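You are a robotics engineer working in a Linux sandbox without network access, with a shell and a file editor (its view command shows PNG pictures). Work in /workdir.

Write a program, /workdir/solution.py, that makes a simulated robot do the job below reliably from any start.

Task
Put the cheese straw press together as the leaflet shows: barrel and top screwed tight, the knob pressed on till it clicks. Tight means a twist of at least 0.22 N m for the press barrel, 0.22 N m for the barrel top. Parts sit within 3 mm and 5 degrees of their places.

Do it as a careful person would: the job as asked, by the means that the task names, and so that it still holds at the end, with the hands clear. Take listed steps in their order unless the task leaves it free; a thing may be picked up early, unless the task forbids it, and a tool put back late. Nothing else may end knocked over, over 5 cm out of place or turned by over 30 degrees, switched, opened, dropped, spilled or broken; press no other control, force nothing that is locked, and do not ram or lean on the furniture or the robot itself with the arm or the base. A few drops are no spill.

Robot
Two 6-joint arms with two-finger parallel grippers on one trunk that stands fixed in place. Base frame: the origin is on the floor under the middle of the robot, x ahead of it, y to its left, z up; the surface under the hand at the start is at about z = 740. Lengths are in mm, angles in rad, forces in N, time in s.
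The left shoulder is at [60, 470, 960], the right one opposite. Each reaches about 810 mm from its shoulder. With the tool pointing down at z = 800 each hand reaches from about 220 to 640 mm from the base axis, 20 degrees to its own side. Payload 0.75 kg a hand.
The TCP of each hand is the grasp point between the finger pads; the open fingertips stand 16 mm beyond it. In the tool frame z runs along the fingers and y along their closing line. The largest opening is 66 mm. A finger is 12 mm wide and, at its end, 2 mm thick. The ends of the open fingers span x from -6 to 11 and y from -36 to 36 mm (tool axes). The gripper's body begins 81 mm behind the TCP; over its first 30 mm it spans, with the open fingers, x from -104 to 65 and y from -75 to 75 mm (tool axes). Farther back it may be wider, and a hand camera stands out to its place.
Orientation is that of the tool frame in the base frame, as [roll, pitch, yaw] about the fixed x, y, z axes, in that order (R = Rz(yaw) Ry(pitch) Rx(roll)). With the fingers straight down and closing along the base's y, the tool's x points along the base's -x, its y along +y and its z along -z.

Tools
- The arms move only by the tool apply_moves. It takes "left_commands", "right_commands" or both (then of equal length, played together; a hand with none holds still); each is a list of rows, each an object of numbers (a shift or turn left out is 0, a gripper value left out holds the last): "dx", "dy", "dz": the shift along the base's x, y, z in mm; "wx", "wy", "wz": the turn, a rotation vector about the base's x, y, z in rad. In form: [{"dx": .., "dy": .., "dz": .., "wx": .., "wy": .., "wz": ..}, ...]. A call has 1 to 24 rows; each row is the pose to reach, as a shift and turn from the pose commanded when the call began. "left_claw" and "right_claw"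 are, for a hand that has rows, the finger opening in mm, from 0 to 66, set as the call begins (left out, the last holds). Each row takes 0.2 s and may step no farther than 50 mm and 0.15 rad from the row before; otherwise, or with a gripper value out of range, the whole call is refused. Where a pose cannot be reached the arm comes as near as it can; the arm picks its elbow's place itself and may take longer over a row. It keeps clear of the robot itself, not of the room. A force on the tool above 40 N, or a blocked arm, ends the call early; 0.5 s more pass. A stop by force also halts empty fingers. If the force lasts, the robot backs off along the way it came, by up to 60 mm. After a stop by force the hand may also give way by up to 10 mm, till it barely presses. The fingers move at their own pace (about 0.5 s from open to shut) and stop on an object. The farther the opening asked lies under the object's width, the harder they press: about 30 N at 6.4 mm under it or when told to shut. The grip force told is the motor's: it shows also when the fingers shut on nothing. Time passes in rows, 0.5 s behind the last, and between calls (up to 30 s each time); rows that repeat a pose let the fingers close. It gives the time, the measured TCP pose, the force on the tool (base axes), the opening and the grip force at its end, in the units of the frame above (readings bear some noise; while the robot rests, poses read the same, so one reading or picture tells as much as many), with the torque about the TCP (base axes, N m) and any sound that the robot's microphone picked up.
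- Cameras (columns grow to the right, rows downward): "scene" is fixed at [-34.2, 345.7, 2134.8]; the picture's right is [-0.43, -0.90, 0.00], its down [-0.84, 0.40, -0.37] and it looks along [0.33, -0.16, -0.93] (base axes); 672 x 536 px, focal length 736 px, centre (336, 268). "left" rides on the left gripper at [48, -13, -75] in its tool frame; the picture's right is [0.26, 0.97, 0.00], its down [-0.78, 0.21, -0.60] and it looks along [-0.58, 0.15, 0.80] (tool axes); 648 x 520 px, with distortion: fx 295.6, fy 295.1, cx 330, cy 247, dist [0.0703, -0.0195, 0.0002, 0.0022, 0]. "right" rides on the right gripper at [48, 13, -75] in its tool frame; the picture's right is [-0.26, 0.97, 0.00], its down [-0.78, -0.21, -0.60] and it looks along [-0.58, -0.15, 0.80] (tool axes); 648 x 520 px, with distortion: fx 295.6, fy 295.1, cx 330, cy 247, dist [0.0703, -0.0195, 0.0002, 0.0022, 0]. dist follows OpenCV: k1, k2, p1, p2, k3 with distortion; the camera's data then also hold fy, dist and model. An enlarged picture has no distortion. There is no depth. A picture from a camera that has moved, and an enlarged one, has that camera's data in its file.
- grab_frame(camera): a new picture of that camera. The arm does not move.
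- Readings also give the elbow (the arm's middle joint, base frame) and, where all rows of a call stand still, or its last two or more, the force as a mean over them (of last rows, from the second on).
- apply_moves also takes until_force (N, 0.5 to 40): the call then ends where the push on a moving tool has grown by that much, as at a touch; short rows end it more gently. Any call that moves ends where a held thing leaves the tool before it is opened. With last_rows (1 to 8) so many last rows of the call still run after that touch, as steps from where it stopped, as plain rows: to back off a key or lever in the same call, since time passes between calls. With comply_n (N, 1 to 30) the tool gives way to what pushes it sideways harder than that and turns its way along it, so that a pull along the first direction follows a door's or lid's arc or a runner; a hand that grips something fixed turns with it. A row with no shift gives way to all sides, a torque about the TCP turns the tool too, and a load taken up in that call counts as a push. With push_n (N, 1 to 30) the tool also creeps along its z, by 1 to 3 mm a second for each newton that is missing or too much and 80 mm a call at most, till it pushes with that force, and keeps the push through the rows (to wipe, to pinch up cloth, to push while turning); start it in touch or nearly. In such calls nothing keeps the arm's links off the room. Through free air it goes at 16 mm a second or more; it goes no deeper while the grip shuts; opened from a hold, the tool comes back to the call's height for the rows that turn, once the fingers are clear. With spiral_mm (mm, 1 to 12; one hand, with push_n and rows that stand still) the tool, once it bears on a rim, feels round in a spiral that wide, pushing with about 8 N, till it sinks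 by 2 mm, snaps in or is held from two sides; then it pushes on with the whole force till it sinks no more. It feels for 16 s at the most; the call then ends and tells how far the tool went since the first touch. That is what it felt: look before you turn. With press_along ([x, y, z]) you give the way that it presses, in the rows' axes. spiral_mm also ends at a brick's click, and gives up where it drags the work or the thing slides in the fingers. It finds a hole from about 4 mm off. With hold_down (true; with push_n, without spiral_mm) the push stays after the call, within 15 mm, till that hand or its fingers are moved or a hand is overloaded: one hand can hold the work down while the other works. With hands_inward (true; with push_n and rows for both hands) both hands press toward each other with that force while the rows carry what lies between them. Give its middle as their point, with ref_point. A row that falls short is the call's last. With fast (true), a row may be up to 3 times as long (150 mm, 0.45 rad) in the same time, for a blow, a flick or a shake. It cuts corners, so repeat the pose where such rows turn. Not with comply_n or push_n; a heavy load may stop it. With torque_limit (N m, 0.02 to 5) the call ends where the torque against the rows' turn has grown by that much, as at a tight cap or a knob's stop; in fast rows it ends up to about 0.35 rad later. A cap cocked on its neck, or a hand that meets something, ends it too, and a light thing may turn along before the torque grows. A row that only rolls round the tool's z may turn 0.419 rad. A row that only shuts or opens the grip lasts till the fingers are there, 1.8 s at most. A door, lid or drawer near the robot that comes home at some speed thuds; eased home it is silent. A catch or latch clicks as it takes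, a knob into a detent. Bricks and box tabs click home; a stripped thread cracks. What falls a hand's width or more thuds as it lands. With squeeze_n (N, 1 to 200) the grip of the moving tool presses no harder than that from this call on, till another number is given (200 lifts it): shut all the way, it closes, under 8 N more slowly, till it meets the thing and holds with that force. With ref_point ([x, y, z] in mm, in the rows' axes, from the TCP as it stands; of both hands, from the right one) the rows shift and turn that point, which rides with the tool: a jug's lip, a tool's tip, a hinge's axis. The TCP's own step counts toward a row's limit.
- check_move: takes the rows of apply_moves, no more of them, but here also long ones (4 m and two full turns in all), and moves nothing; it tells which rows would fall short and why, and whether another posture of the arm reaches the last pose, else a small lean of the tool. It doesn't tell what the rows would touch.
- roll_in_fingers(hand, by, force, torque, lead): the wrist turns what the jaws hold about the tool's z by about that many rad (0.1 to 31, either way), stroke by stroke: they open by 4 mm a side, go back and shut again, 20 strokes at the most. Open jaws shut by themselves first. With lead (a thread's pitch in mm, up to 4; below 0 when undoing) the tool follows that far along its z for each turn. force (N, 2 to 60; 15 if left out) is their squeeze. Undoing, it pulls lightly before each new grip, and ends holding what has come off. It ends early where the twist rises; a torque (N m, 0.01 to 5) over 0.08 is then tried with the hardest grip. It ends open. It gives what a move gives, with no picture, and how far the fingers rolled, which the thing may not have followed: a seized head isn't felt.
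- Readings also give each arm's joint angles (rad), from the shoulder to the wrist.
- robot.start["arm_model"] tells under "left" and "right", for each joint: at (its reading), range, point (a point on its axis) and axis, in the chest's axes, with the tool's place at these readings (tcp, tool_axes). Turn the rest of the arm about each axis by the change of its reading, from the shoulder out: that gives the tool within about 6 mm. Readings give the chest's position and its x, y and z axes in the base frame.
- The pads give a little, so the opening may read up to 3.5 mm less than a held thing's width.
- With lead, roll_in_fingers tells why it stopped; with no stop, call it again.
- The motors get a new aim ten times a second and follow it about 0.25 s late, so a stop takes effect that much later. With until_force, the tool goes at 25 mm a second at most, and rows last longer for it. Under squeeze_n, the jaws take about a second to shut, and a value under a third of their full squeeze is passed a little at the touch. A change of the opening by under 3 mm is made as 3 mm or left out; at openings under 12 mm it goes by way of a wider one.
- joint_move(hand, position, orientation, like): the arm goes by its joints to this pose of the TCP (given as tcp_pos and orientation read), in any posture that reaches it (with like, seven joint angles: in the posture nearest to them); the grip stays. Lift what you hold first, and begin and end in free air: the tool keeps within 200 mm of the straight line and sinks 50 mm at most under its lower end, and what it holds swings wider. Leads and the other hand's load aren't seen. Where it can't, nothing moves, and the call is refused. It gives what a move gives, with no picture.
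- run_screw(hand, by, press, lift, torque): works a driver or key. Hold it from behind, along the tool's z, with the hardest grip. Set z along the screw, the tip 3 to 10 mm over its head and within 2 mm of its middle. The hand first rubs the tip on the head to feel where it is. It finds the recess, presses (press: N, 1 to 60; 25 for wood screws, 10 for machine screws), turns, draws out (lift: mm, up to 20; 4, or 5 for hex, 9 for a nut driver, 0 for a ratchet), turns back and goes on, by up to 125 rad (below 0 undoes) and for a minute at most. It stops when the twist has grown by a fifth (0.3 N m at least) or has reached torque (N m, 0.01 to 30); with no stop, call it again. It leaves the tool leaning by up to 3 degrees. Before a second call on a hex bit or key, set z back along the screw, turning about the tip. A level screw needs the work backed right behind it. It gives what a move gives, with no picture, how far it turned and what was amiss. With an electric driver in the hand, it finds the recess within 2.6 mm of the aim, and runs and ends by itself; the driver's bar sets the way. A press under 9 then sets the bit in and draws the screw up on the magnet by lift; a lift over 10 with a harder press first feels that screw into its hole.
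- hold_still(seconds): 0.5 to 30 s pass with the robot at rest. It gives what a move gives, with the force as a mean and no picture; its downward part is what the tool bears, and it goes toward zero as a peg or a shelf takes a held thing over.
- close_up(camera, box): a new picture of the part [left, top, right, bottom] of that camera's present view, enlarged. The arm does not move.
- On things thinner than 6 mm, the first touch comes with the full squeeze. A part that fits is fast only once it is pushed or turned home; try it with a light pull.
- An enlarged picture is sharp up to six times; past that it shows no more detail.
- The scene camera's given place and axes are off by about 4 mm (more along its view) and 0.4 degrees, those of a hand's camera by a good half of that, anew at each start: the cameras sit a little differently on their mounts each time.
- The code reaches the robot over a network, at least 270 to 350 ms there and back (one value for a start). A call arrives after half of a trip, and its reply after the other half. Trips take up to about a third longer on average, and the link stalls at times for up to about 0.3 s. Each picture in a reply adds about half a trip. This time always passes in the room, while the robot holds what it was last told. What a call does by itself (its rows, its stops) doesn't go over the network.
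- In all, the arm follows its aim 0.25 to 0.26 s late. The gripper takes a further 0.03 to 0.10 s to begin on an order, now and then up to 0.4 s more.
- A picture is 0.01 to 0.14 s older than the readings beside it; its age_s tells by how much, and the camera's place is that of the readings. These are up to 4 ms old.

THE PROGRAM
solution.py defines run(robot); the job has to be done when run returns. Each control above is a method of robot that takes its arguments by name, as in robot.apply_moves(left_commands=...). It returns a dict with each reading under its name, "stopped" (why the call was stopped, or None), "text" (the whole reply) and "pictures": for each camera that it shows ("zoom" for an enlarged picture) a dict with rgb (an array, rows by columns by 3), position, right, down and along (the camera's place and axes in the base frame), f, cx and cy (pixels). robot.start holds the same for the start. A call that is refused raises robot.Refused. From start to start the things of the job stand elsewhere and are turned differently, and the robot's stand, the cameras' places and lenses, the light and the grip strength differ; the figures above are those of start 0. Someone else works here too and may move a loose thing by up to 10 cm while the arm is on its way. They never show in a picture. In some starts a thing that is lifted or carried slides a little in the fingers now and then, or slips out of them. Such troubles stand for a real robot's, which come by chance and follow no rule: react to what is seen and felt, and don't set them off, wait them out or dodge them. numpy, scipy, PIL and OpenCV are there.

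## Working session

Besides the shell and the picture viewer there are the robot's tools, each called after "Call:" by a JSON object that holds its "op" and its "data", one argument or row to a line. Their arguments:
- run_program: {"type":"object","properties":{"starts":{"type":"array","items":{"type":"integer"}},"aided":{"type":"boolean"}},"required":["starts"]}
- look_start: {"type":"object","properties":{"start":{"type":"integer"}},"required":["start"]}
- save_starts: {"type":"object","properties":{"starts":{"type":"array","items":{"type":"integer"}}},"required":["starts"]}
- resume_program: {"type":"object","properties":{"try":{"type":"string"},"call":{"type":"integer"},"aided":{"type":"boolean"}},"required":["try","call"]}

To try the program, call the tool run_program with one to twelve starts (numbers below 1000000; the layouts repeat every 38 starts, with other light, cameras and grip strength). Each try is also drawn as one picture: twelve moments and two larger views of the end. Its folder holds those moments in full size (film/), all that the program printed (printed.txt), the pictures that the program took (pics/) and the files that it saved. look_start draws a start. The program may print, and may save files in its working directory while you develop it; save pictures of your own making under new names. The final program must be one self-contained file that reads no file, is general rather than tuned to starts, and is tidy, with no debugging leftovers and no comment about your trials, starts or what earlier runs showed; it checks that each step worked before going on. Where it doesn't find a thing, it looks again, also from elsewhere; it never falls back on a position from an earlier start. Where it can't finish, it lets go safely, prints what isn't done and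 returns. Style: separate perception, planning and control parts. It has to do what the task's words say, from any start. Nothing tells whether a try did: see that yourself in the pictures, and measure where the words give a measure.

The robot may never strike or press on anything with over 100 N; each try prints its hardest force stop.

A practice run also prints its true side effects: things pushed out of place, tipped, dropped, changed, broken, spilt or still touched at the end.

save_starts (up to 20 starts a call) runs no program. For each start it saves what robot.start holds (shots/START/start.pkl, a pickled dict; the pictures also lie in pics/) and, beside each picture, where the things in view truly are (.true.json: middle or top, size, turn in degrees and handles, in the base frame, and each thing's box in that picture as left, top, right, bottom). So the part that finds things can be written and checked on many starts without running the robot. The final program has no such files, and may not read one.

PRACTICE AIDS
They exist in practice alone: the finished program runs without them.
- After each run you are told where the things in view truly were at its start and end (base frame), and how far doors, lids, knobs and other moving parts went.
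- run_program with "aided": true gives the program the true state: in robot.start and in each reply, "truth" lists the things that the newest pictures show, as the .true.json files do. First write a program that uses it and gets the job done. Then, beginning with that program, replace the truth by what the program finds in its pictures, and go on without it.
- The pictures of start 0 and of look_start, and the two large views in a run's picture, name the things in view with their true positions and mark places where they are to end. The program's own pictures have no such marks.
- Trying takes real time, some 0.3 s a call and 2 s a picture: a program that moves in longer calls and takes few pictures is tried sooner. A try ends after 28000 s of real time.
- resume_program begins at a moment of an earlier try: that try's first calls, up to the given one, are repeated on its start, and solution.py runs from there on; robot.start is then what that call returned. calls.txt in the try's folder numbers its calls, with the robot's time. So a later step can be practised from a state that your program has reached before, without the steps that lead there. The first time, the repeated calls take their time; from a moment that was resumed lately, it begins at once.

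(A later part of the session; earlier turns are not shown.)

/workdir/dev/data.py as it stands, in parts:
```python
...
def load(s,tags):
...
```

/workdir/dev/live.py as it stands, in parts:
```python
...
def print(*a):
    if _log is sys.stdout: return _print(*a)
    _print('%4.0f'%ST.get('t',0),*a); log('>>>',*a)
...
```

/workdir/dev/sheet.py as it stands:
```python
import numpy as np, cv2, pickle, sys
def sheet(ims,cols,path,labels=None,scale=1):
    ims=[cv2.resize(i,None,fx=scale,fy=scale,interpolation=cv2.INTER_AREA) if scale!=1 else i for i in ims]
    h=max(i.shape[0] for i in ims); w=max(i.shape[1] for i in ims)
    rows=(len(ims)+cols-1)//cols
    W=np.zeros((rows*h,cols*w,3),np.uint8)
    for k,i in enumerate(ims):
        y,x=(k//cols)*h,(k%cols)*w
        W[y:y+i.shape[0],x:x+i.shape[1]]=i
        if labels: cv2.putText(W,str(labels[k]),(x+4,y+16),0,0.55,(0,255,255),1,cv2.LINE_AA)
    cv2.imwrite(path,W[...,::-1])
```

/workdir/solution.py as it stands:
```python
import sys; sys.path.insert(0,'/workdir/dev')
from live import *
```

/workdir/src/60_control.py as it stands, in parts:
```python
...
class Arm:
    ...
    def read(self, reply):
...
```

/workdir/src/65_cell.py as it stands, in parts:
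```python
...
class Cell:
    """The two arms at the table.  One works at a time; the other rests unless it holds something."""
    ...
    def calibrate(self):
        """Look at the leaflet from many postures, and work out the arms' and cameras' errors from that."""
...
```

```bash
cd /workdir && cat src/60_control.py
```

```text
# ======================================================================================
# Control: the arms
# ======================================================================================

ROW_KEYS = ("dx", "dy", "dz", "wx", "wy", "wz")
STIFFNESS = np.array([43.0, 265.0, 227.0, 10.4, 37.0, 10.4])
JOINT_SCATTER = np.array([0.001, 0.003, 0.002, 0.0015, 0.0015, 0.0015])
AIM_DRIFT = np.array([0.6] * 3 + [0.0015] * 3)
FAST, BRISK, SLOW, CREEP, TURN = (40.0, 0.125), (22.0, 0.08), (8.0, 0.04), (2.0, 0.012), (20.0, 0.14)


class Arm:
    """One arm's readings and its aim, which has to lead the soft joints by their sag and friction."""

    def __init__(self, rig, hand):
        self.rig, self.hand = rig, hand
        self.nominal = Kinematics(rig.robot.start, hand)
        self.kin = Kinematics(rig.robot.start, hand)
        self.held = self.hold = self.resting = None
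        self.wide = self.width = 66.0
        self.friction_trim = np.zeros(6)
        self.read(rig.robot.start)
        self.lose_aim()

    def read(self, reply):
        rough = np.array(reply[self.hand + "_joint angles"])[Kinematics.REAL_JOINTS]
        read = pose(reply[self.hand + "_tcp_pos"], from_rpy(reply[self.hand + "_orientation"]))
        weight = np.array([0.01] * 3 + [1.0] * 3)
        self.joints = rough + np.linalg.lstsq(
            np.vstack([self.nominal.jacobian(rough) * weight[:, None], np.eye(6)]),
            np.concatenate([difference(self.nominal.forward(rough), read) * weight, np.zeros(6)]), rcond=None)[0]
        self.force = np.array(reply.get(self.hand + "_mean force", reply[self.hand + "_ft_force"]))
        self.torque = np.array(reply[self.hand + "_torque"])
        self.opening = reply[self.hand + "_opening"]
        if self.held is not None:
            self.held.frame = self.tool @ self.hold

    @property
    def tool(self):
        return self.kin.forward(self.joints)

    def body(self, joints):
        return np.vstack(arm_balls(self.kin, joints, hand_balls(self.hand, self.opening)))

    def lose_aim(self):
        """After a stop the aim is known only as far as the readings tell."""
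        self.aim = self.joints + self.lead(self.joints, np.zeros(6))
        self.doubt = np.diag([12.0] * 3 + [0.03] * 3) ** 2

    def lead(self, joints, direction):
        """How far the aim has to lie ahead of joints that move in this direction."""
        load = self.kin.weight_torques(joints)
        sag = np.array([0.0, -0.005 - 0.0026 * load[1], -0.0055, -0.012 * load[3], 0.0015 - 0.011 * load[4], 0.0])
        friction = np.array([0.0025, 0.006 + 0.002 * abs(load[1]), 0.0075, 0.0028, 0.0036, 0.0028])
        return sag + (friction + self.friction_trim) * direction

    def strain(self, joints, force, point=None):
        """The further lead with which the tool pushes with a force (N) at a point."""
        return self.kin.jacobian(joints, point)[:3].T @ np.asarray(force, float) / 1000.0 / STIFFNESS

    def send(self, aims, claw=None):
        """Play aims as rows, with more rows where a step is too long."""
        poses = [self.nominal.forward(self.aim)]
        steps = [self.aim]
        for aim in aims:
            step = difference(poses[-1], self.nominal.forward(aim))
            count = int(max(norm(step[:3]) / 47.0, norm(step[3:]) / 0.145)) + 1
            steps += list(np.linspace(steps[-1], aim, count + 1)[1:])
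            poses += [self.nominal.forward(q) for q in steps[-count:]]
        options = {} if claw is None else {self.hand + "_claw": float(np.clip(claw, 0.0, 66.0))}
        for first in range(0, len(steps) - 1, 24):
            rows = [dict(zip(ROW_KEYS, map(float, difference(poses[first], p)))) for p in poses[first + 1:first + 25]]
            reply = self.rig.call("apply_moves", **{self.hand + "_commands": rows}, **options)
            if reply["stopped"]:
                self.lose_aim()
                if "now the measured one" in reply["text"]:
                    self.aim = self.joints.copy()
                raise Trouble("the %s hand was stopped: %s" % (self.hand, reply["stopped"]))
            self.aim = steps[first + len(rows)]

    def pace_path(self, path, pace):
        """Joints along a path, one for each row, gathering and losing speed gently."""
        poses = [self.nominal.forward(q) for q in path]
        steps = [difference(a, b) for a, b in zip(poses, poses[1:])]
        cost = [max(norm(s[:3]) / pace[0], norm(s[3:]) / pace[1], np.abs(b - a).max() / (1.5 * pace[1]), 1e-6)
                for s, a, b in zip(steps, path, path[1:])]
        along = np.concatenate([[0.0], np.cumsum(cost)])
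        for count in itertools.count(1):
            speeds = np.minimum(1.0, np.minimum(0.5 * np.arange(1, count + 1), 0.3 * np.arange(count, 0, -1)))
            if speeds.sum() >= along[-1]:
                marks = np.cumsum(speeds) * along[-1] / speeds.sum()
                return np.array([np.interp(marks, along, column) for column in np.array(path).T]).T

    def follow(self, path, pace=FAST, claw=None, rest=2, free=True, push=None):
        """Take the joints along a path from where they are; in free air, learn from where they end."""
        begin = self.joints
        rows = self.pace_path([begin] + list(path), pace)
        direction, turning_point, aims = np.zeros(6), begin.copy(), []
        for joints in rows:
            moved = joints - turning_point
            fresh = np.abs(moved) > 0.0015
            direction[fresh] = np.sign(moved[fresh])
            turning_point[fresh] = joints[fresh]
            aims.append(joints + self.lead(joints, direction) + (0.0 if push is None else self.strain(joints, push)))
        self.send(aims + aims[-1:] * rest, claw)
        if free and rest > 0:
            self.learn(rows[-1] - self.joints, direction, np.ptp(np.vstack([begin, rows]), axis=0))

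    def learn(self, shortfall, direction, travel):
        """Book what the joints fell short by on the aim, and a little of it on their friction."""
        self.doubt += np.diag(AIM_DRIFT * (0.15 + min(travel.max() / 0.3, 1.0))) ** 2
        jacobian = self.nominal.jacobian(self.joints)
        inverted = np.linalg.pinv(jacobian, 1e-5)
        doubt = inverted @ self.doubt @ inverted.T
        gain = doubt @ np.linalg.inv(doubt + np.diag(np.where(travel > 0.012, JOINT_SCATTER, 4.0 * JOINT_SCATTER)) ** 2)
        self.aim = self.aim - gain @ shortfall
        self.doubt = jacobian @ (doubt - gain @ doubt) @ jacobian.T
        left_over = np.clip(shortfall - gain @ shortfall, -0.004, 0.004)
        self.friction_trim = np.clip(self.friction_trim + 0.2 * (travel > 0.012) * direction * left_over, -0.002, 0.004)

    def joints_for(self, tool, near):
        joints = self.kin.solve(tool, near)
        if joints is None:
            raise Trouble("the place is beyond the %s hand's reach" % self.hand)
        return joints

    def straight(self, *goals):
        """Joints along straight ways from pose to pose."""
        path = [self.joints]
        for goal in goals:
            piece = straight_path(self.kin, path[-1], goal)
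            if piece is None:
                raise Trouble("the %s hand cannot go straight on from here" % self.hand)
            path += piece
        return path[1:]

    def glide(self, goal, pace=BRISK, **options):
        self.follow(self.straight(goal), pace, **options)

    def line_up(self, goal, way, tolerance=0.8):
        """Come to a pose along a way, again from a little back until the readings agree with it."""
        self.follow(self.straight(shifted(goal, -12.0 * way), goal), BRISK)
        for _ in range(3):
            error = (goal - self.tool)[:3, 3]
            if norm(np.cross(error, way)) < tolerance and abs(error @ way) < 2.0:
                break
            self.doubt += np.diag(1.5 * AIM_DRIFT) ** 2
            self.follow(self.straight(shifted(goal, -10.0 * way), goal), SLOW)

    def advance(self, goal, way, beyond=0.0, pace=SLOW):
        """Go on to a pose, aiming beyond it, where something may be in the way; tells by how much it fell short."""
        self.glide(shifted(goal, beyond * way), pace, free=False)
        return float((goal - self.tool)[:3, 3] @ way)

    def bear_down(self, goals, force):
        """Play poses, one a row, while the push downwards goes over to a force (N) as it is read."""
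        joints = self.joints
        slack = self.aim - joints - self.lead(joints, np.zeros(6))
        unit_push = self.strain(joints, -UP)
        jacobian = self.kin.jacobian(joints)
        present = jacobian[2] @ slack / (jacobian[2] @ unit_push)
        wanted = present + force - self.force[2]
        aims = []
        for goal, push in zip(goals, np.linspace(present, wanted, len(goals) + 1)[1:]):
            joints = self.joints_for(shifted(goal, UP * (self.tool[2, 3] - goal[2, 3])), joints)
            aims.append(joints + self.lead(joints, np.zeros(6)) + push * unit_push)
        self.send(aims + aims[-1:] * 2)

    def feel_in(self, goal):
        """Feel round for the way down to a pose, pressing lightly; tells whether the tool got lower."""
        for radius in (1.5, 2.5, 3.5, 4.5):
            level = shifted(goal, UP * (self.tool[2, 3] - goal[2, 3]))
            circle = [shifted(level, radius * heading(turn)) for turn in np.linspace(0.0, 2 * math.pi, 9)]
            self.follow(self.straight(*circle, level), CREEP, free=False, push=-3.0 * UP)
            if self.advance(goal, -UP, 2.0) < 3.0:
                return True
        return False

    def back_off(self, way, length):
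        """Go straight along a way, as much of the length as the arm can."""
        for share in (1.0, 0.7, 0.4, 0.2):
            path = straight_path(self.kin, self.joints, shifted(self.tool, share * length * way))
            if path is not None and path[-1][2] > min(0.3, self.joints[2] - 0.05):
                return self.follow(path, BRISK, rest=1)

    def set_claw(self, opening):
        """Open or shut the fingers while the arm stays where it is, without strain."""
        rows = 3 + int(abs(self.opening - opening) / 25.0)
        self.send([self.joints + self.lead(self.joints, np.zeros(6))] * rows, opening)

    def grip(self, width):
        """Shut the fingers; tells whether they met something of this width."""
        self.set_claw(0.0)
        for _ in range(2):
            if self.opening > width + 1.5:
                self.set_claw(0.0)
        return width - 4.5 < self.opening < width + 2.0

    def let_go(self):
        self.held = None
        self.set_claw(self.wide)
        if self.opening < self.wide - 3.0:
            self.set_claw(self.wide)


class Rig:
    """The link to the robot: its arms, its cameras and its microphone."""

    def __init__(self, robot):
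        self.robot = robot
        self.arms = {hand: Arm(self, hand) for hand in HANDS}
        self.scene_error = np.eye(4)
        self.reply = robot.start
        self.wood = {}
        self.sounds = []

    def call(self, tool, **arguments):
        self.reply = getattr(self.robot, tool)(**arguments)
        for arm in self.arms.values():
            arm.read(self.reply)
        self.sounds += [line for line in self.reply["text"].splitlines() if line.startswith("heard")]
        return self.reply

    def camera_frame(self, camera):
        if camera == "scene":
            return picture_pose(self.robot.start["pictures"]["scene"]) @ self.scene_error
        return self.arms[camera].tool @ self.arms[camera].kin.mount

    def look(self, camera, points=None, margin=0.0):
        """A picture, enlarged to take in just these points and a margin (mm) round them."""
        lens = self.robot.start["pictures"][camera]
        if points is None:
            picture = undistorted(self.robot.grab_frame(camera=camera)["pictures"][camera])
        else:
            box = zoom_box(lens, transform(inverse(self.camera_frame(camera)), np.atleast_2d(points)), margin)
            picture = self.robot.close_up(camera=camera, box=box)["pictures"]["zoom"]
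        if camera == "scene":
            view = View(picture, camera)
            view.frame = view.read_frame @ self.scene_error
        else:
            arm = self.arms[camera]
            view = View(picture, camera, arm.nominal, arm.joints)
            place_view(view, arm.kin)
            cover_fingers(view, arm.opening)
        view.wood = self.wood.get(camera)
        return view
```

```bash
cd /workdir && cat src/45_finding.py
```

```text
# ======================================================================================
# Perception: finding the table, the boards and the parts
# ======================================================================================

MAP_STEP = 4.0
GOOD_FIT, SURE_FIT, POOR_FIT = 0.55, 0.48, 0.3
ROUGH_REACHES = (4.0, 4.0, 3.0, 3.0, 2.0, 2.0, 1.4, 1.0, 0.7, 0.5)


def ramp(values, none, full):
    return np.clip((values - none) / (full - none), 0.0, 1.0)


def tint(shades, colour):
    """How much shades, taken relative to the table's wood, look like a colour."""
    light, red, blue = np.moveaxis(shades, -1, 0)
    if colour == "wood":
        return ramp(np.hypot(red, blue), 0.22, 0.12)
    if colour == "copper":
        return ramp(red, 0.1, 0.25) * ramp(red, 1.0, 0.8) * ramp(blue, 0.17, 0.07) * ramp(red + blue, -0.05, 0.1)
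    if colour == "red":
        return ramp(red, 0.3, 0.6) * ramp(blue + 0.2 * red, 0.12, 0.24)
    if colour == "brass":
        return ramp(blue, -0.08, -0.2) * ramp(red + blue, 0.1, -0.05)
    grey = ramp(0.75 * blue - 0.65 * red, 0.05, 0.2) * ramp(red, 0.08, 0.0)
    return grey * {"white": ramp(light, -0.35, 0.05), "black": ramp(light, -0.15, -0.4), "steel": 1.0}[colour]


def table_grid(height, low=(160.0, -700.0), high=(900.0, 1000.0), step=MAP_STEP):
    x, y = np.meshgrid(np.arange(low[0], high[0], step), np.arange(low[1], high[1], step), indexing="ij")
    return np.stack([x, y, np.full(x.shape, height)], axis=-1)


def shades_at(view, points, blur):
    level = level_for(blur * view.scale_at(points.reshape(-1, 3).mean(axis=0)))
    return sample(view.shades(level), view.project(points) / 2.0 ** level)


def wood_shades(views):
    """The shades of the table's wood, as each camera shows them."""
    grid = table_grid(TABLE_Z, (300.0, -300.0), (700.0, 640.0), 12.0)
    samples = {}
    for view in views:
        samples.setdefault(view.camera, []).append(shades_at(view, grid, 2.0)[view.sees(grid)])
    return {camera: np.median(np.concatenate(found), axis=0) for camera, found in samples.items()}


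def table_map(views, grid, measure, behind=None):
    """The mean over the views of a measure of their shades, on a level grid, and where none sees it."""
    total, count = np.zeros(grid.shape[:2]), np.zeros(grid.shape[:2])
    for view in views:
        seen = view.sees(grid)
        if behind is not None:
            seen &= behind(view.eye + (grid - view.eye) * (view.eye[2] - TABLE_Z) / (view.eye[2] - grid[0, 0, 2]))
        if seen.any():
            level = level_for(2.0 * view.scale_at(grid[seen].mean(axis=0)))
            total[seen] += measure(sample(view.shades(level), view.project(grid) / 2.0 ** level)[seen] - view.wood)
            count += seen
    return (total / np.maximum(count, 1.0)).astype(np.float32), count == 0


def find_table(views):
    """The near right and far left corners of what there is to use of the table: where its wood ends."""
    grid = table_grid(TABLE_Z)
    wood, unseen = table_map(views, grid, lambda shades: tint(shades, "wood"))
    votes = np.where(unseen, -0.05, wood - 0.5)
    x, y = grid[:, 0, 0], grid[0, :, 1]
    across = np.cumsum(votes[x > 300.0].sum(axis=0))
    right, left = y[across[y < 0.0].argmin()], y[across.argmax()]
    front = x[np.cumsum(votes[:, (y > right) & (y < left)].sum(axis=1))[x < 400.0].argmin()]
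    return np.array([front, right]), np.array([x[-1], left])


def find_boards(views, world):
    """Rectangles of the boards' size that are paler and yellower than the table round them."""
    grid = table_grid(TABLE_Z + BOARD_SIZE[2])
    pale, unseen = table_map(views, grid, lambda shades: np.clip(
        shades[..., 0] - 2.0 * (shades[..., 1] + shades[..., 2]), -0.6, 0.6) * tint(shades, "wood"))
    pale[unseen] = 0.0
    slopes = [np.clip(cv2.Sobel(pale, cv2.CV_32F, *order, scale=0.125), -0.05, 0.05) for order in ((0, 1), (1, 0))]
    offsets = table_grid(0.0, (-200.0, -200.0), (201.0, 201.0))
    turns = np.radians(np.arange(0.0, 180.0, 1.5))
    best, best_turn = np.zeros(pale.shape, np.float32), np.zeros(pale.shape)
    for turn in turns:
        inside = ramp(Block(pose(axes=rot_z(turn)), BOARD_SIZE + 100.0 * UP).distance(offsets), 4.0, -4.0)
        kernels = np.gradient(inside.astype(np.float32))
        score = sum(cv2.filter2D(slope, -1, kernel, borderType=cv2.BORDER_CONSTANT) for slope, kernel in zip(slopes, kernels))
        best_turn[score > best] = turn
        best = np.maximum(best, score)
    boards = []
    best[~world.on_table(grid, 60.0)] = 0.0
    while best.max() > 5.0 and len(boards) < 2:
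        spot = np.unravel_index(best.argmax(), best.shape)
        boards.append(Block(pose(grid[spot] - UP * BOARD_SIZE[2] / 2.0, rot_z(best_turn[spot])), BOARD_SIZE))
        best[boards[-1].distance(grid) < 115.0] = 0.0
    return boards


def colour_spots(views, world, shape, height, area):
    """Places on a level grid where a patch of the part's colour and size stands out, the clearest first."""
    grid = table_grid(height, *area)
    share, _ = table_map(views, grid, lambda shades: tint(shades, shape.colour), lambda behind: world.on_table(behind, 6.0))
    blur = max(shape.radius / 1.5, shape.span / 2.2) / MAP_STEP
    patch = cv2.GaussianBlur(share, (0, 0), blur) - 0.7 * cv2.GaussianBlur(share, (0, 0), 2.5 * blur)
    peaks = (patch == cv2.dilate(patch, np.ones((9, 9)))) & (patch > max(0.03, 0.2 * patch.max()))
    return grid[peaks][np.argsort(-patch[peaks])]


def lying_poses(shape, tilt, spot, floor):
    """The ways in which a part can lie at this tilt with its coloured middle over a spot."""
    if abs(math.sin(tilt)) > 0.1:
        turns = np.linspace(0.0, 2 * math.pi, int(max(10.0, 0.8 * shape.size)), endpoint=False)
    else:
        turns = np.linspace(0.0, math.pi, 1 if shape.wings is None else 18, endpoint=False)
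    for turn in turns:
        axes = rot_z(turn) @ rot_y(tilt)
        foot = spot - axes[:, 2] * shape.bulk
        yield pose([foot[0], foot[1], floor - (shape.rims @ axes[2]).min()], axes)


def best_views(views, points, count):
    """The views that show some points best, from as many different places as there are."""
    centre = points.mean(axis=0)
    worth = np.array([view.sees(points).mean() ** 2 * min(view.scale_at(centre), 2.5) ** 0.5 for view in views])
    chosen = []
    while len(chosen) < count and worth.max() > 0.1:
        chosen.append(views[worth.argmax()])
        worth *= [norm(view.eye - chosen[-1].eye) > 5.0 for view in views]
    return chosen


def likeness(part, views, shifts, blur, screens=()):
    """How well the edges and the colour in the views go with a part, for each of some shifts."""
    edges, colours, length, count = np.zeros(len(shifts)), np.zeros(len(shifts)), 0.0, 0
    for view in views:
        points, tangents, weights = outline(view, part, part.shape.size / 7.0, screens)
        faces = transform(part.frame, part.shape.faces(transform(inverse(part.frame), view.eye)))
        faces = faces[view.sees(faces, screens)]
        if len(points):
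            across = in_picture(view, points, tangents)[1]
            level = level_for(blur * view.scale_at(part.middle))
            grain = sample(view.grain(level), view.project(points + shifts[:, None]) / 2.0 ** level, cv2.BORDER_CONSTANT)
            edges += (grain[..., 0] * (across[:, 0] ** 2 - across[:, 1] ** 2)
                      + grain[..., 1] * 2.0 * across[:, 0] * across[:, 1]) @ weights
            length += weights.sum()
        if len(faces):
            colours += tint(shades_at(view, faces + shifts[:, None], 0.7) - view.wood, part.shape.colour).sum(axis=1)
            count += len(faces)
    return edges / (length + 12.0), (colours + 3.0) / (count + 4.0)


def level_shifts(reach, step):
    return np.array([(x, y, 0.0) for x in np.arange(-reach, reach + 0.1, step) for y in np.arange(-reach, reach + 0.1, step)])


def slide_onto(part, views, shifts, blur, screens=()):
    """The part at that shift which goes best with the views, and how well it does."""
    edges, colours = likeness(part, views, shifts, blur, screens)
    worth = edges + 0.25 * colours
    return float(worth.max()), Part(part.shape, shifted(part.frame, shifts[worth.argmax()]))


def merit(fit):
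    """How sure a fit is, from 0 to about 1, by its edges and its colour."""
    colour = likeness(fit.part, fit.views, np.zeros((1, 3)), 1.0, fit.screens)[1][0]
    needed = 0.25 if fit.part.shape.colour == "steel" else 0.6
    return fit.score * (0.4 + 0.6 * min(1.0, colour / needed))


def fits_at(shape, spot, tilts, views, world, screens=()):
    """Fits of a part near a spot, from the most promising ways for it to lie."""
    around = spot + np.array(list(itertools.product((-1.0, 0.0, 1.0), repeat=3))) * [0.6 * shape.size, 0.6 * shape.size, 10.0]
    views = best_views(views, around, 5)
    reach = 9.0 if shape.height < 100.0 and shape.wings is None else 24.0
    shifts = level_shifts(9.0 if shape.name == "plunger" else reach, 3.0)
    for tilt in tilts if views else ():
        guesses = sorted((slide_onto(Part(shape, frame), views[:3], shifts, 2.5, screens) + (floor,)
                          for floor in world.floors(spot, 8.0 + 2.0 * shape.size * abs(math.sin(tilt)))
                          for frame in lying_poses(shape, tilt, spot, floor)), key=lambda guess: -guess[0])
        tried = []
        for worth, part, floor in guesses:
            if worth < max(0.25, 0.75 * guesses[0][0]) or len(tried) == 3:
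                break
            if all(floor != other or norm(difference(frame, part.frame)[3:]) > 0.5 for frame, other in tried):
                tried.append((part.frame, floor))
                yield Fit(part, views, pose_spread(5.0, 0.15, 0.15), screens, floor=floor).settle(ROUGH_REACHES)


def evidence(fit):
    """Of fits to the same thing, the one that explains the most edges is the true one; most things stand."""
    return fit.seen ** 0.3 * (merit(fit) - 0.2) * (1.2 if fit.part.tilt < 0.4 else 1.0)


def polished(fit, tries=6):
    """The best of some fits that begin a little aside of a given one."""
    random, shape = np.random.default_rng(0), fit.part.shape
    spread = pose_spread(3.0, 0.1, 0.1)
    for _ in range(tries):
        pivot = pose(fit.part.at(shape.bulk))
        jolt = nudge(random.normal(size=6) * ([0.8] * 3 + [2.0 / shape.size] * 3))
        other = Fit(Part(shape, pivot @ jolt @ inverse(pivot) @ fit.part.frame), fit.views, spread, fit.screens, floor=fit.floor)
        fit = max(fit, other.settle(ROUGH_REACHES[-5:]), key=lambda each: each.score)
    return fit


def best_fit(fits):
    best = max(fits, key=evidence, default=None)
    return polished(best) if best is not None and 0.2 < merit(best) < 0.62 else best


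def overlaps(part, others):
    core = np.array([part.at(part.shape.bulk)])
    return any(other.distance(core)[0] < 0.0 for other in others)


def find_parts(names, views, world, area=None):
    """The best fit for each of the named parts that the views show, no two in one place."""
    area = area or (world.table_low - 20.0, world.table_high)
    taken = [part for part in world.parts.values() if part.frame is not None and part.name not in names]
    found = []
    for shape in (SHAPES[name] for name in names):
        searches = [[(spot, tilts) for spot in colour_spots(views, world, shape, TABLE_Z + height, area)[:6]]
                    for height, tilts in ([(100.0, shape.rests[:2]), (28.0, shape.rests)] if shape.name == "barrel"
                                          else [(17.0, shape.rests)])]
        for spot, tilts in filter(None, itertools.chain(*itertools.zip_longest(*searches))):
            fit = best_fit(fit for fit in fits_at(shape, spot, tilts, views, world) if not overlaps(fit.part, taken))
            if fit is not None:
                found.append(fit)
                if merit(fit) > GOOD_FIT:
                    break
    result = {}
    for fit in sorted(found, key=merit, reverse=True):
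        if fit.part.name not in result and merit(fit) > POOR_FIT and not overlaps(fit.part, taken):
            result[fit.part.name] = fit
            taken.append(fit.part)
    return result


def star_height(frame, view, heights):
    """The height on a die's axis about which the view is most like a six-pointed star, and how much so."""
    turns = np.arange(48) * math.pi / 24.0
    circles = np.arange(5.0, 8.6, 0.7)[:, None, None] * np.stack([np.cos(turns), np.sin(turns), 0.0 * turns], axis=1)
    aside = unit(np.cross(transform(inverse(frame), view.eye), UP))

    def starriness(height, off):
        shades = shades_at(view, transform(frame, circles + height * UP + off * aside), 0.3).mean(axis=0)
        waves = np.sum(np.abs(np.fft.rfft(shades, axis=0)) ** 2, axis=1)
        return waves[6] / (waves[2:12].sum() + 0.3)

    worth, height = max((starriness(height, off), height) for height in heights for off in (-1.2, -0.6, 0.0, 0.6, 1.2))
    return height, worth


def finished(fit):
    return fit.settle((0.5, 0.35, 0.35), fit.part.shape.size / 25.0)


def refit(part, views, world, screens=()):
    """A closer fit of a loose part that is about where it was; None if the views do not show it there."""
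    lowest = part.rims[:, 2].min()
    floor = min(world.floors(part.middle, 1e3), key=lambda z: abs(z - lowest)) if lowest < TABLE_Z + 22.0 else None
    again = Fit(part, views, pose_spread(5.0, 0.1, 0.1), screens, floor=floor).settle(ROUGH_REACHES)
    fit = best_fit([again, *fits_at(part.shape, part.at(part.shape.bulk), part.shape.rests, views, world, screens)])
    if fit.score < 0.42 or merit(fit) < 0.28:
        return None
    if part.name == "die":
        height, worth = star_height(fit.part.frame, views[-1], np.arange(-4.0, 17.0))
        if worth > 0.25 and height > part.shape.height / 2.0:
            fit = Fit(Part(part.shape, fit.part.turned_over), views, pose_spread(1.0, 0.03), screens, floor=fit.floor)
    return finished(fit)


def is_still_there(part, view, screens):
    fit = Fit(part, [view], pose_spread(2.0, 0.05, 0.05), screens).settle(ROUGH_REACHES[4:])
    return merit(fit) > 0.28 and norm(fit.part.at(part.shape.bulk) - part.at(part.shape.bulk)) < 5.0


def fit_upright(part, view, screens, reach, rise=0.7, lean=0.003):
    """The fit of a part that stands within a reach of its pose, about as high and as straight."""
    found = part
    for far, step in ((reach, 3.0), (6.0, 1.5)) if reach > 20.0 else ((reach, 1.5),):
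        moved = [Part(screen.shape, shifted(screen.frame, found.middle - part.middle)) for screen in screens]
        found = slide_onto(found, [view], level_shifts(far, step), step, moved)[1]
    return finished(Fit(found, [view], pose_spread([2.0, 2.0, rise], lean, 0.05), moved).settle(ROUGH_REACHES[3:]))


def fit_on_axis(shape, foot, heights, view, screens):
    """The fit of a part that stands over a point, at about one of some heights."""
    guesses = [slide_onto(Part(shape, frame), [view], level_shifts(1.5, 1.5), 1.5, screens)
               for height in heights for frame in lying_poses(shape, 0.0, foot, foot[2] + height)]
    fits = [Fit(part, [view], pose_spread([1.5, 1.5, 4.0], 0.04, 0.1), screens).settle(ROUGH_REACHES[3:])
            for _, part in sorted(guesses, key=lambda guess: -guess[0])[:2]]
    return finished(max(fits, key=lambda fit: fit.score))


def fit_held(part, view):
    """The fit of a part in the fingers, where it may have slid, or swung about the line between the pads."""
    axes, pad = view.tool[:3, :3], transform(view.tool, PAD)
    spread = pose_spread([2.0, 0.7, 2.0], [0.015, 0.05], 0.03, axes)
    fit = Fit(part, [view], spread, pivot=pad).settle(ROUGH_REACHES[4:])
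    if fit.score < 0.55:
        shifts = table_grid(0.0, (-12.0, -12.0), (12.1, 12.1 + 0.2 * part.shape.height), 1.5).reshape(-1, 3)[:, [0, 2, 1]] @ axes.T
        for swings in (np.linspace(-0.2, 0.2, 9), np.linspace(-1.3, 1.3, 45)):
            guesses = [slide_onto(Part(part.shape, pose(pad, rotation(axes[:, 1] * swing)) @ shifted(part.frame, -pad)),
                                  [view], shifts, 1.0) for swing in swings]
            for _, guess in sorted(guesses, key=lambda guess: -guess[0])[:3]:
                other = Fit(guess, [view], spread, pivot=pad).settle(ROUGH_REACHES[4:])
                fit = other if other.score > fit.score + 0.04 and other.seen > 0.3 * fit.seen else fit
            if fit.score > 0.45:
                break
    return finished(fit)


def least_seen(views, world, hint, tried):
    """The place on the table where another look is most needed, near a hint if there is one."""
    grid = table_grid(TABLE_Z + 15.0, world.table_low + 30.0, (760.0, world.table_high[1] - 30.0), 20.0)
    seen = np.zeros(grid.shape[:2], np.float32)
    for view in views:
        seen += view.sees(grid) * (0.6 if view.camera == "scene" else 1.0)
    need = cv2.GaussianBlur(0.3 ** seen * (world.leaflet.distance(grid) > 0.0), (0, 0), 2.5)
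    for spot in tried:
        need = need * (1.0 - 0.95 * np.exp(-np.sum((grid - spot)[..., :2] ** 2, axis=-1) / 110.0 ** 2))
    centre, spread = ((450.0, 200.0), 600.0) if hint is None else (hint[:2], 250.0)
    need = need / (1.0 + np.sum((grid[..., :2] - centre) ** 2, axis=-1) / spread ** 2)
    return grid[np.unravel_index(need.argmax(), need.shape)]
```

```bash
cd /workdir && cat src/30_views.py src/40_outline.py; cat dev/ed.py dev/sh.py; ls runs | tail -20; ls shots/16 shots/16/pics
```

```text
# ======================================================================================
# Perception: pictures
# ======================================================================================

MASK_STEP = 4
EDGE_STEP = 0.035
SHADE_AXES = np.array([[1 / 3, 1 / 3, 1 / 3], [1.6, -1.6, 0.0], [0.0, -1.2, 1.2]], np.float32)


class View:
    """An undistorted picture and the best known pose of the camera that took it."""

    def __init__(self, picture, camera, nominal=None, joints=None):
        self.rgb = np.asarray(picture["rgb"], np.uint8)
        self.size = np.array(self.rgb.shape[1::-1])
        self.focal = float(picture["f"])
        self.centre = np.array([picture["cx"], picture["cy"]]) - 0.5
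        self.camera = camera
        self.joints = joints
        self.read_frame = picture_pose(picture)
        self.frame = self.read_frame
        self.tool = None
        self.doubt = 2.0 if camera == "scene" else 0.6
        if nominal is not None:
            self.drift = inverse(nominal.forward(joints) @ nominal.read_mount) @ self.read_frame
            self.drift = nominal.read_mount @ self.drift @ inverse(nominal.read_mount)
        self.covered = np.zeros(self.size[::-1] // MASK_STEP + 1, np.uint8)
        self.wood = None
        self._shades, self._grain = {}, {}

    @property
    def eye(self):
        return self.frame[:3, 3]

    def project(self, points, frame=None):
        frame = self.frame if frame is None else frame
        local = (np.asarray(points, float) - frame[:3, 3]) @ frame[:3, :3]
        depth = np.maximum(local[..., 2:], 1e-3)
        return local[..., :2] / depth * self.focal + self.centre

    def rays(self, pixels, frame=None):
        frame = self.frame if frame is None else frame
        flat = (np.asarray(pixels, float) - self.centre) / self.focal
        return flat @ frame[:3, :2].T + frame[:3, 2]

    def on_plane(self, pixels, origin, normal, frame=None):
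        frame = self.frame if frame is None else frame
        rays = self.rays(pixels, frame)
        return frame[:3, 3] + rays * ((origin - frame[:3, 3]) @ normal / (rays @ normal))[..., None]

    def inside(self, pixels, border=0.0):
        return np.all((pixels >= border) & (pixels <= self.size - 1 - border), axis=-1)

    def cover(self, corners):
        """Leave out what a convex body takes up in the picture."""
        if np.all((corners - self.eye) @ self.frame[:3, 2] > 1.0):
            pixels = np.clip(self.project(corners) / MASK_STEP, -3e4, 3e4).round().astype(np.int32)
            cv2.fillConvexPoly(self.covered, cv2.convexHull(pixels), 1)

    def cover_balls(self, balls):
        turns = np.linspace(0.0, 2 * math.pi, 14, endpoint=False)
        circle = np.stack([np.cos(turns), np.sin(turns), 0.0 * turns], axis=1)
        for ball in balls:
            self.cover(ball[:3] + (ball[3] + 12.0) * circle @ turn_onto(UP, ball[:3] - self.eye).T)

    def sees(self, points, screens=(), border=3.0):
        """Which points lie in the free part of the picture with none of the screens in front of them."""
        pixels = self.project(points)
        seen = self.inside(pixels, border)
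        column, row = np.round(pixels[seen] / MASK_STEP).astype(int).T
        seen[seen] = self.covered[row, column] == 0
        for screen in screens:
            if seen.any():
                seen[seen] = ~screen.hides(points[seen], self.eye)
        return seen

    def scale_at(self, point):
        """Pixels per mm."""
        return self.focal / max(float((point - self.eye) @ self.frame[:3, 2]), 1.0)

    def shades(self, level=0):
        """Lightness, redness and blueness on a scale of ratios, halved level times."""
        if level not in self._shades:
            if level == 0:
                self._shades[0] = cv2.transform(np.log(self.rgb.astype(np.float32) + 20.0), SHADE_AXES)
            else:
                self._shades[level] = cv2.pyrDown(self.shades(level - 1))
        return self._shades[level]

    def grain(self, level):
        """The cosine and sine of twice the direction across the edges, faded where there are none."""
        if level not in self._grain:
            du, dv = (cv2.Sobel(self.shades(level), cv2.CV_32F, *order, scale=0.125) for order in ((1, 0), (0, 1)))
            uu, uv, vv = (np.sum(a * b, axis=-1) for a, b in ((du, du), (du, dv), (dv, dv)))
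            grain = np.dstack([uu - vv, 2.0 * uv]) / (uu + vv + EDGE_STEP ** 2)[..., None]
            self._grain[level] = cv2.GaussianBlur(grain, (0, 0), 0.6)
        return self._grain[level]


def sample(image, pixels, border=cv2.BORDER_REPLICATE):
    """The image's values at a two-dimensional array of pixel positions."""
    grid = np.ascontiguousarray(np.clip(pixels, -3e4, 3e4), np.float32)
    return cv2.remap(image, grid, None, cv2.INTER_LINEAR, borderMode=border)


def cover_fingers(view, opening):
    for side in (1.0, -1.0):
        view.cover(transform(view.tool, (FINGER_HULL + [0.0, opening / 2.0, 0.0]) * [1.0, side, 1.0]))


def place_view(view, kin):
    """Correct a hand camera's read pose by the arm's known errors."""
    view.tool = kin.forward(view.joints) @ view.drift
    view.frame = view.tool @ kin.mount


def lens_of(picture):
    matrix = np.array([[picture["f"], 0.0, picture["cx"] - 0.5],
                       [0.0, picture.get("fy", picture["f"]), picture["cy"] - 0.5], [0.0, 0.0, 1.0]])
    return matrix, np.asarray(picture.get("dist", np.zeros(5)), float)


def undistorted(picture):
    matrix, distortion = lens_of(picture)
    square = matrix.copy()
    square[0, 0] = square[1, 1] = matrix[0, 0] * max(1.0, 1.01 + 1.9 * distortion[0] + 3.6 * distortion[1])
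    rgb = cv2.undistort(np.asarray(picture["rgb"], np.uint8), matrix, distortion, None, square)
    return dict(picture, rgb=rgb, f=square[0, 0])


def zoom_box(picture, points, margin):
    """The part of a camera's view that holds points given in the camera's frame."""
    size = np.array(np.shape(picture["rgb"])[1::-1], float)
    depth = np.maximum(points[:, 2:], 20.0)
    flat = np.clip(np.vstack([points[:, :2] - margin, points[:, :2] + margin]) / np.vstack([depth, depth]), -1.3, 1.3)
    pixels = cv2.projectPoints(np.c_[flat, np.ones(len(flat))], np.zeros(3), np.zeros(3), *lens_of(picture))[0][:, 0]
    low, high = np.clip(pixels.min(axis=0), 0, size), np.clip(pixels.max(axis=0), 0, size)
    span = size * np.clip(np.max((high - low) / size), 1 / 6, 1.0)
    corner = np.clip((low + high - span) / 2, 0, size - span)
    return [int(round(v)) for v in (*corner, *(corner + span))]


# ======================================================================================
# Perception: fitting a part's outline to pictures
# ======================================================================================

SEARCH_OFFSETS = np.arange(-7.0, 8.0)


def outline(view, part, spacing, screens=()):
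    """The part's edges that a view shows: points, tangents and weights."""
    points, tangents, weights = part.shape.edges(transform(inverse(part.frame), view.eye), spacing)
    points = transform(part.frame, points)
    seen = view.sees(points, screens)
    return points[seen], tangents[seen] @ part.frame[:3, :3].T, weights[seen]


def in_picture(view, points, tangents):
    """The pixels of edge points, and the directions across the edges there."""
    pixels = view.project(points)
    along = view.project(points + 0.1 * tangents) - pixels
    return pixels, along[:, ::-1] * [1.0, -1.0] / np.maximum(np.linalg.norm(along, axis=1), 1e-9)[:, None]


def level_for(pixels):
    """The halving of a picture after which so many pixels have become about one."""
    return int(np.clip(round(math.log2(max(pixels, 1.0))), 0, 4))


def edges_across(view, pixels, across, level):
    """Along a short line across each point: the offsets (pixels) and strengths of the picture's edges."""
    step = 2.0 ** level
    lines = pixels[:, None] / step + across[:, None] * SEARCH_OFFSETS[:, None]
    along = across[:, None, ::-1] * [1.0, -1.0]
    left, middle, right = (sample(view.shades(level), lines + k * along) for k in (-1.5, 0.0, 1.5))
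    shades = (left + middle + right) / 3.0
    slope = np.linalg.norm(shades[:, 2:] - shades[:, :-2], axis=-1) / 2.0
    skew = np.linalg.norm(right - left, axis=-1)[:, 2:-2] / 3.0
    before, peak, after = slope[:, :-2], slope[:, 1:-1], slope[:, 2:]
    offsets = SEARCH_OFFSETS[2:-2] + (after - before) / np.maximum(4.0 * peak - 2.0 * (before + after), 1e-6)
    strength = peak ** 2 / (peak ** 2 + 6.0 * skew ** 2 + EDGE_STEP ** 2)
    is_peak = (peak >= before) & (peak > after)
    return np.where(is_peak, offsets, 0.0) * step, strength * is_peak


def pose_spread(shift, tilt, spin=0.3, axes=np.eye(3)):
    """The covariance of a pose from its spreads along and about some axes."""
    both = np.kron(np.eye(2), axes)
    return both @ np.diag(np.concatenate([np.ones(3) * shift, np.ones(2) * tilt, [spin]]) ** 2) @ both.T


class Fit:
    """A part's pose, moved from a guess until its outline lies on the edges in some views.

    The guess counts by its covariance, which is about the pivot (the part's middle unless given).
    Each view may lie aside by what its camera's pose is unsure of.  With a floor, the part's lowest
    point stays at that height.
    """

    def __init__(self, part, views, spread, screens=(), pivot=None, floor=None):
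        self.part = Part(part.shape, part.frame)
        self.guess, self.screens, self.floor = part.frame, screens, floor
        self.views = [view for view in views if view.inside(view.project(part.rims)).mean() > 0.15]
        self.pivot = np.array([0.0, 0.0, part.shape.height / 2.0]) if pivot is None else transform(inverse(part.frame), pivot)
        self.slips = np.zeros((len(self.views), 2))
        self.trust = np.diag([0.0] * 6 + [(view.doubt * view.scale_at(part.middle)) ** -2.0
                                          for view in self.views for _ in "uv"])
        self.trust[:6, :6] = np.linalg.inv(spread)
        self.spread = spread
        self.score = self.seen = 0.0

    def settle(self, reaches, spacing=None):
        """One step for each reach (mm): how far from the model an edge is still taken for its own."""
        spacing = spacing or self.part.shape.size / 14.0
        for reach in reaches:
            self._step(reach, spacing)
        return self

    def _step(self, reach, spacing):
        frame = self.part.frame
        pivot = transform(frame, self.pivot)
        away = np.concatenate([pivot - transform(self.guess, self.pivot), difference(self.guess, frame)[3:], self.slips.ravel()])
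        matrix, pull = self.trust.copy(), -self.trust @ away
        matched = total = 0.0
        for index, view in enumerate(self.views):
            points, tangents, weights = outline(view, self.part, spacing, self.screens)
            if len(points) == 0:
                continue
            pixels, across = in_picture(view, points, tangents)
            scale = view.scale_at(self.part.middle)
            width = max(reach * scale, 0.9)
            offsets, strength = edges_across(view, pixels + self.slips[index], across, level_for(width / 1.7))
            claim = strength * np.exp(-0.5 * (offsets / width) ** 2)
            found = claim.sum(axis=1) + 1e-9
            local = (points - view.eye) @ view.frame[:3, :3]
            gradient = np.c_[across, -np.sum(across * local[:, :2], axis=1) / local[:, 2]] @ view.frame[:3, :3].T
            gradient *= view.focal / local[:, 2:]
            rows = np.zeros((len(points), len(pull)))
            rows[:, :3], rows[:, 3:6] = gradient, np.cross(points - pivot, gradient)
            rows[:, 6 + 2 * index:8 + 2 * index] = across
            weighted = rows.T * (weights * found / (found + 0.25) * min(1.0, spacing / 4.0) / width ** 2)
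            matrix += weighted @ rows
            pull += weighted @ (np.sum(claim * offsets, axis=1) / found)
            worth = min(scale, 2.0) * spacing
            matched, total = matched + worth * weights @ claim.max(axis=1), total + worth * weights.sum()
        if self.floor is not None:
            lowest = min(self.part.rims, key=lambda point: point[2])
            row = np.concatenate([UP, np.cross(lowest - pivot, UP), 0.0 * self.slips.ravel()])
            matrix, pull = matrix + np.outer(row, row) / 0.5, pull + row * (self.floor - lowest[2]) / 0.5
        covariance = np.linalg.inv(matrix)
        step = covariance @ pull
        turn = rotation(step[3:6])
        self.part.frame = pose(pivot + step[:3] + turn @ (frame[:3, 3] - pivot), turn @ frame[:3, :3])
        self.slips += step[6:].reshape(-1, 2)
        self.spread, self.score, self.seen = covariance[:6, :6], matched / (total + 10.0), total


def sub(p,a,b,n=1):
    p='/workdir/'+p; s=open(p).read(); assert a in s,(p,a); open(p,'w').write(s.replace(a,b) if n==0 else s.replace(a,b,n))
def cut(p,a,b,new):
    """replace from the start of a up to (not including) b; b None = end"""
    p='/workdir/'+p; s=open(p).read(); i=s.index(a); j=len(s) if b is None else s.index(b,i+1); open(p,'w').write(s[:i]+new+s[j:])
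"""python dev/sh.py RUN pattern... -> /tmp/s.png contact sheet"""
import sys,glob,cv2,os
from sheet import sheet
d=sorted(glob.glob('/workdir/runs/%s'%(sys.argv[1] if '_' in sys.argv[1] else sys.argv[1]+'_*')))[-1]
fs=[f for p in sys.argv[2:] for f in sorted(glob.glob(d+'/'+p))]
ims=[cv2.resize(cv2.imread(f),(648,520),interpolation=cv2.INTER_AREA)[...,::-1] for f in fs]
n=len(ims); cols=min(n,2) if n<=4 else 3 if n<=9 else 4
sheet(ims,cols,'/tmp/s.png',[os.path.basename(f) for f in fs],scale=0.85 if n<=4 else 0.7 if n<=9 else 0.55)
026_start1
026_start2
026_start6
027_start1
027_start3
027_start4
027_start5
027_start6
027_start7
027_start8
027_start9
028_start6
029_start10
029_start11
029_start12
029_start13
029_start14
029_start15
029_start16
029_start7
shots/16:
pics
start.pkl

shots/16/pics:
000_left.json
000_left.png
000_left.true.json
000_right.json
000_right.png
000_right.true.json
000_scene.json
000_scene.png
000_scene.true.json
```

```bash
cd /workdir && cat > dev/build.py <<'E'
import glob,re,sys
s=''.join(open(f).read().rstrip('\n')+'\n\n\n' for f in sorted(glob.glob('/workdir/src/*.py'))).rstrip('\n')+'\n'
out=sys.argv[1] if len(sys.argv)>1 else '/workdir/solution.py'
compile(s,out,'exec'); open(out,'w').write(s); print(out,len(s.splitlines()),'lines')
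E
cat > dev/off.py <<'E'
"""Offline cell built from a run's saved world (for planner tests)."""
from live import *
import json
class Fake:
    Refused=RuntimeError
    def __init__(s,st): s.start=st
def offline(n,pkl=None):
    st=pickle.load(open('/workdir/shots/%d/start.pkl'%n,'rb')); c=Cell(Fake(st)); Cell.calibrate(c)
    for a in c.arms: a.joints=a.resting.copy()
    if pkl:
        name,a,k,now=pickle.load(open(pkl,'rb')); c.world=a[2]
    return c
E
for s in 10 11 16; do echo == $s; cat runs/029_start$s/printed.txt | cut -c1-150 | uniq -f1 -c | head; ls runs/029_start$s/fits | grep refit | tr '\n' ' '; done
```

```text
== 10
      1   69 The ring is in place.
      1  129 The die is in place.
      3  195 Trouble with the barrel: the barrel cannot be gripped to turn it.
      1  350 The barrel is tight at 0.43 N m.
      1  353 The barrel is in place.
      7  405 Trouble with the plunger: there is no way to get at the plunger.
      1  489 Stopping: the plunger could not be put on.  Not done: plunger, yoke, top, collar, knob.
      1  500 cpu 33 calls 239
027_refit_ring.pkl 029_refit_die.pkl 043_refit_die.pkl 064_refit_barrel.pkl 169_refit_plunger.pkl 172_refit_knob.pkl 191_refit_plunger.pkl 200_refit_plunger.pkl 207_refit_plunger.pkl 214_refit_plunger.pkl 221_refit_plunger.pkl 228_refit_plunger.pkl 235_refit_plunger.pkl == 11
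      1  108 The ring is in place.
      1  143 The die is in place.
      7  147 Trouble with the barrel: there is no way to get at the barrel.
      1  228 Stopping: the barrel could not be put on.  Not done: barrel, plunger, yoke, top, collar, knob.
      1  238 cpu 24 calls 115
027_refit_ring.pkl 031_refit_ring.pkl 033_refit_ring.pkl 048_refit_ring.pkl 050_refit_die.pkl 069_refit_barrel.pkl 076_refit_barrel.pkl 083_refit_barrel.pkl 090_refit_barrel.pkl 097_refit_barrel.pkl 104_refit_barrel.pkl 111_refit_barrel.pkl == 16
      1   62 The ring is in place.
      1   94 The die is in place.
      7   98 Trouble with the barrel: there is no way to get at the barrel.
      1  180 Stopping: the barrel could not be put on.  Not done: barrel, plunger, yoke, top, collar, knob.
      1  191 cpu 28 calls 94
027_refit_ring.pkl 029_refit_die.pkl 048_refit_barrel.pkl 055_refit_barrel.pkl 062_refit_barrel.pkl 069_refit_barrel.pkl 076_refit_barrel.pkl 083_refit_barrel.pkl 090_refit_barrel.pkl 
```

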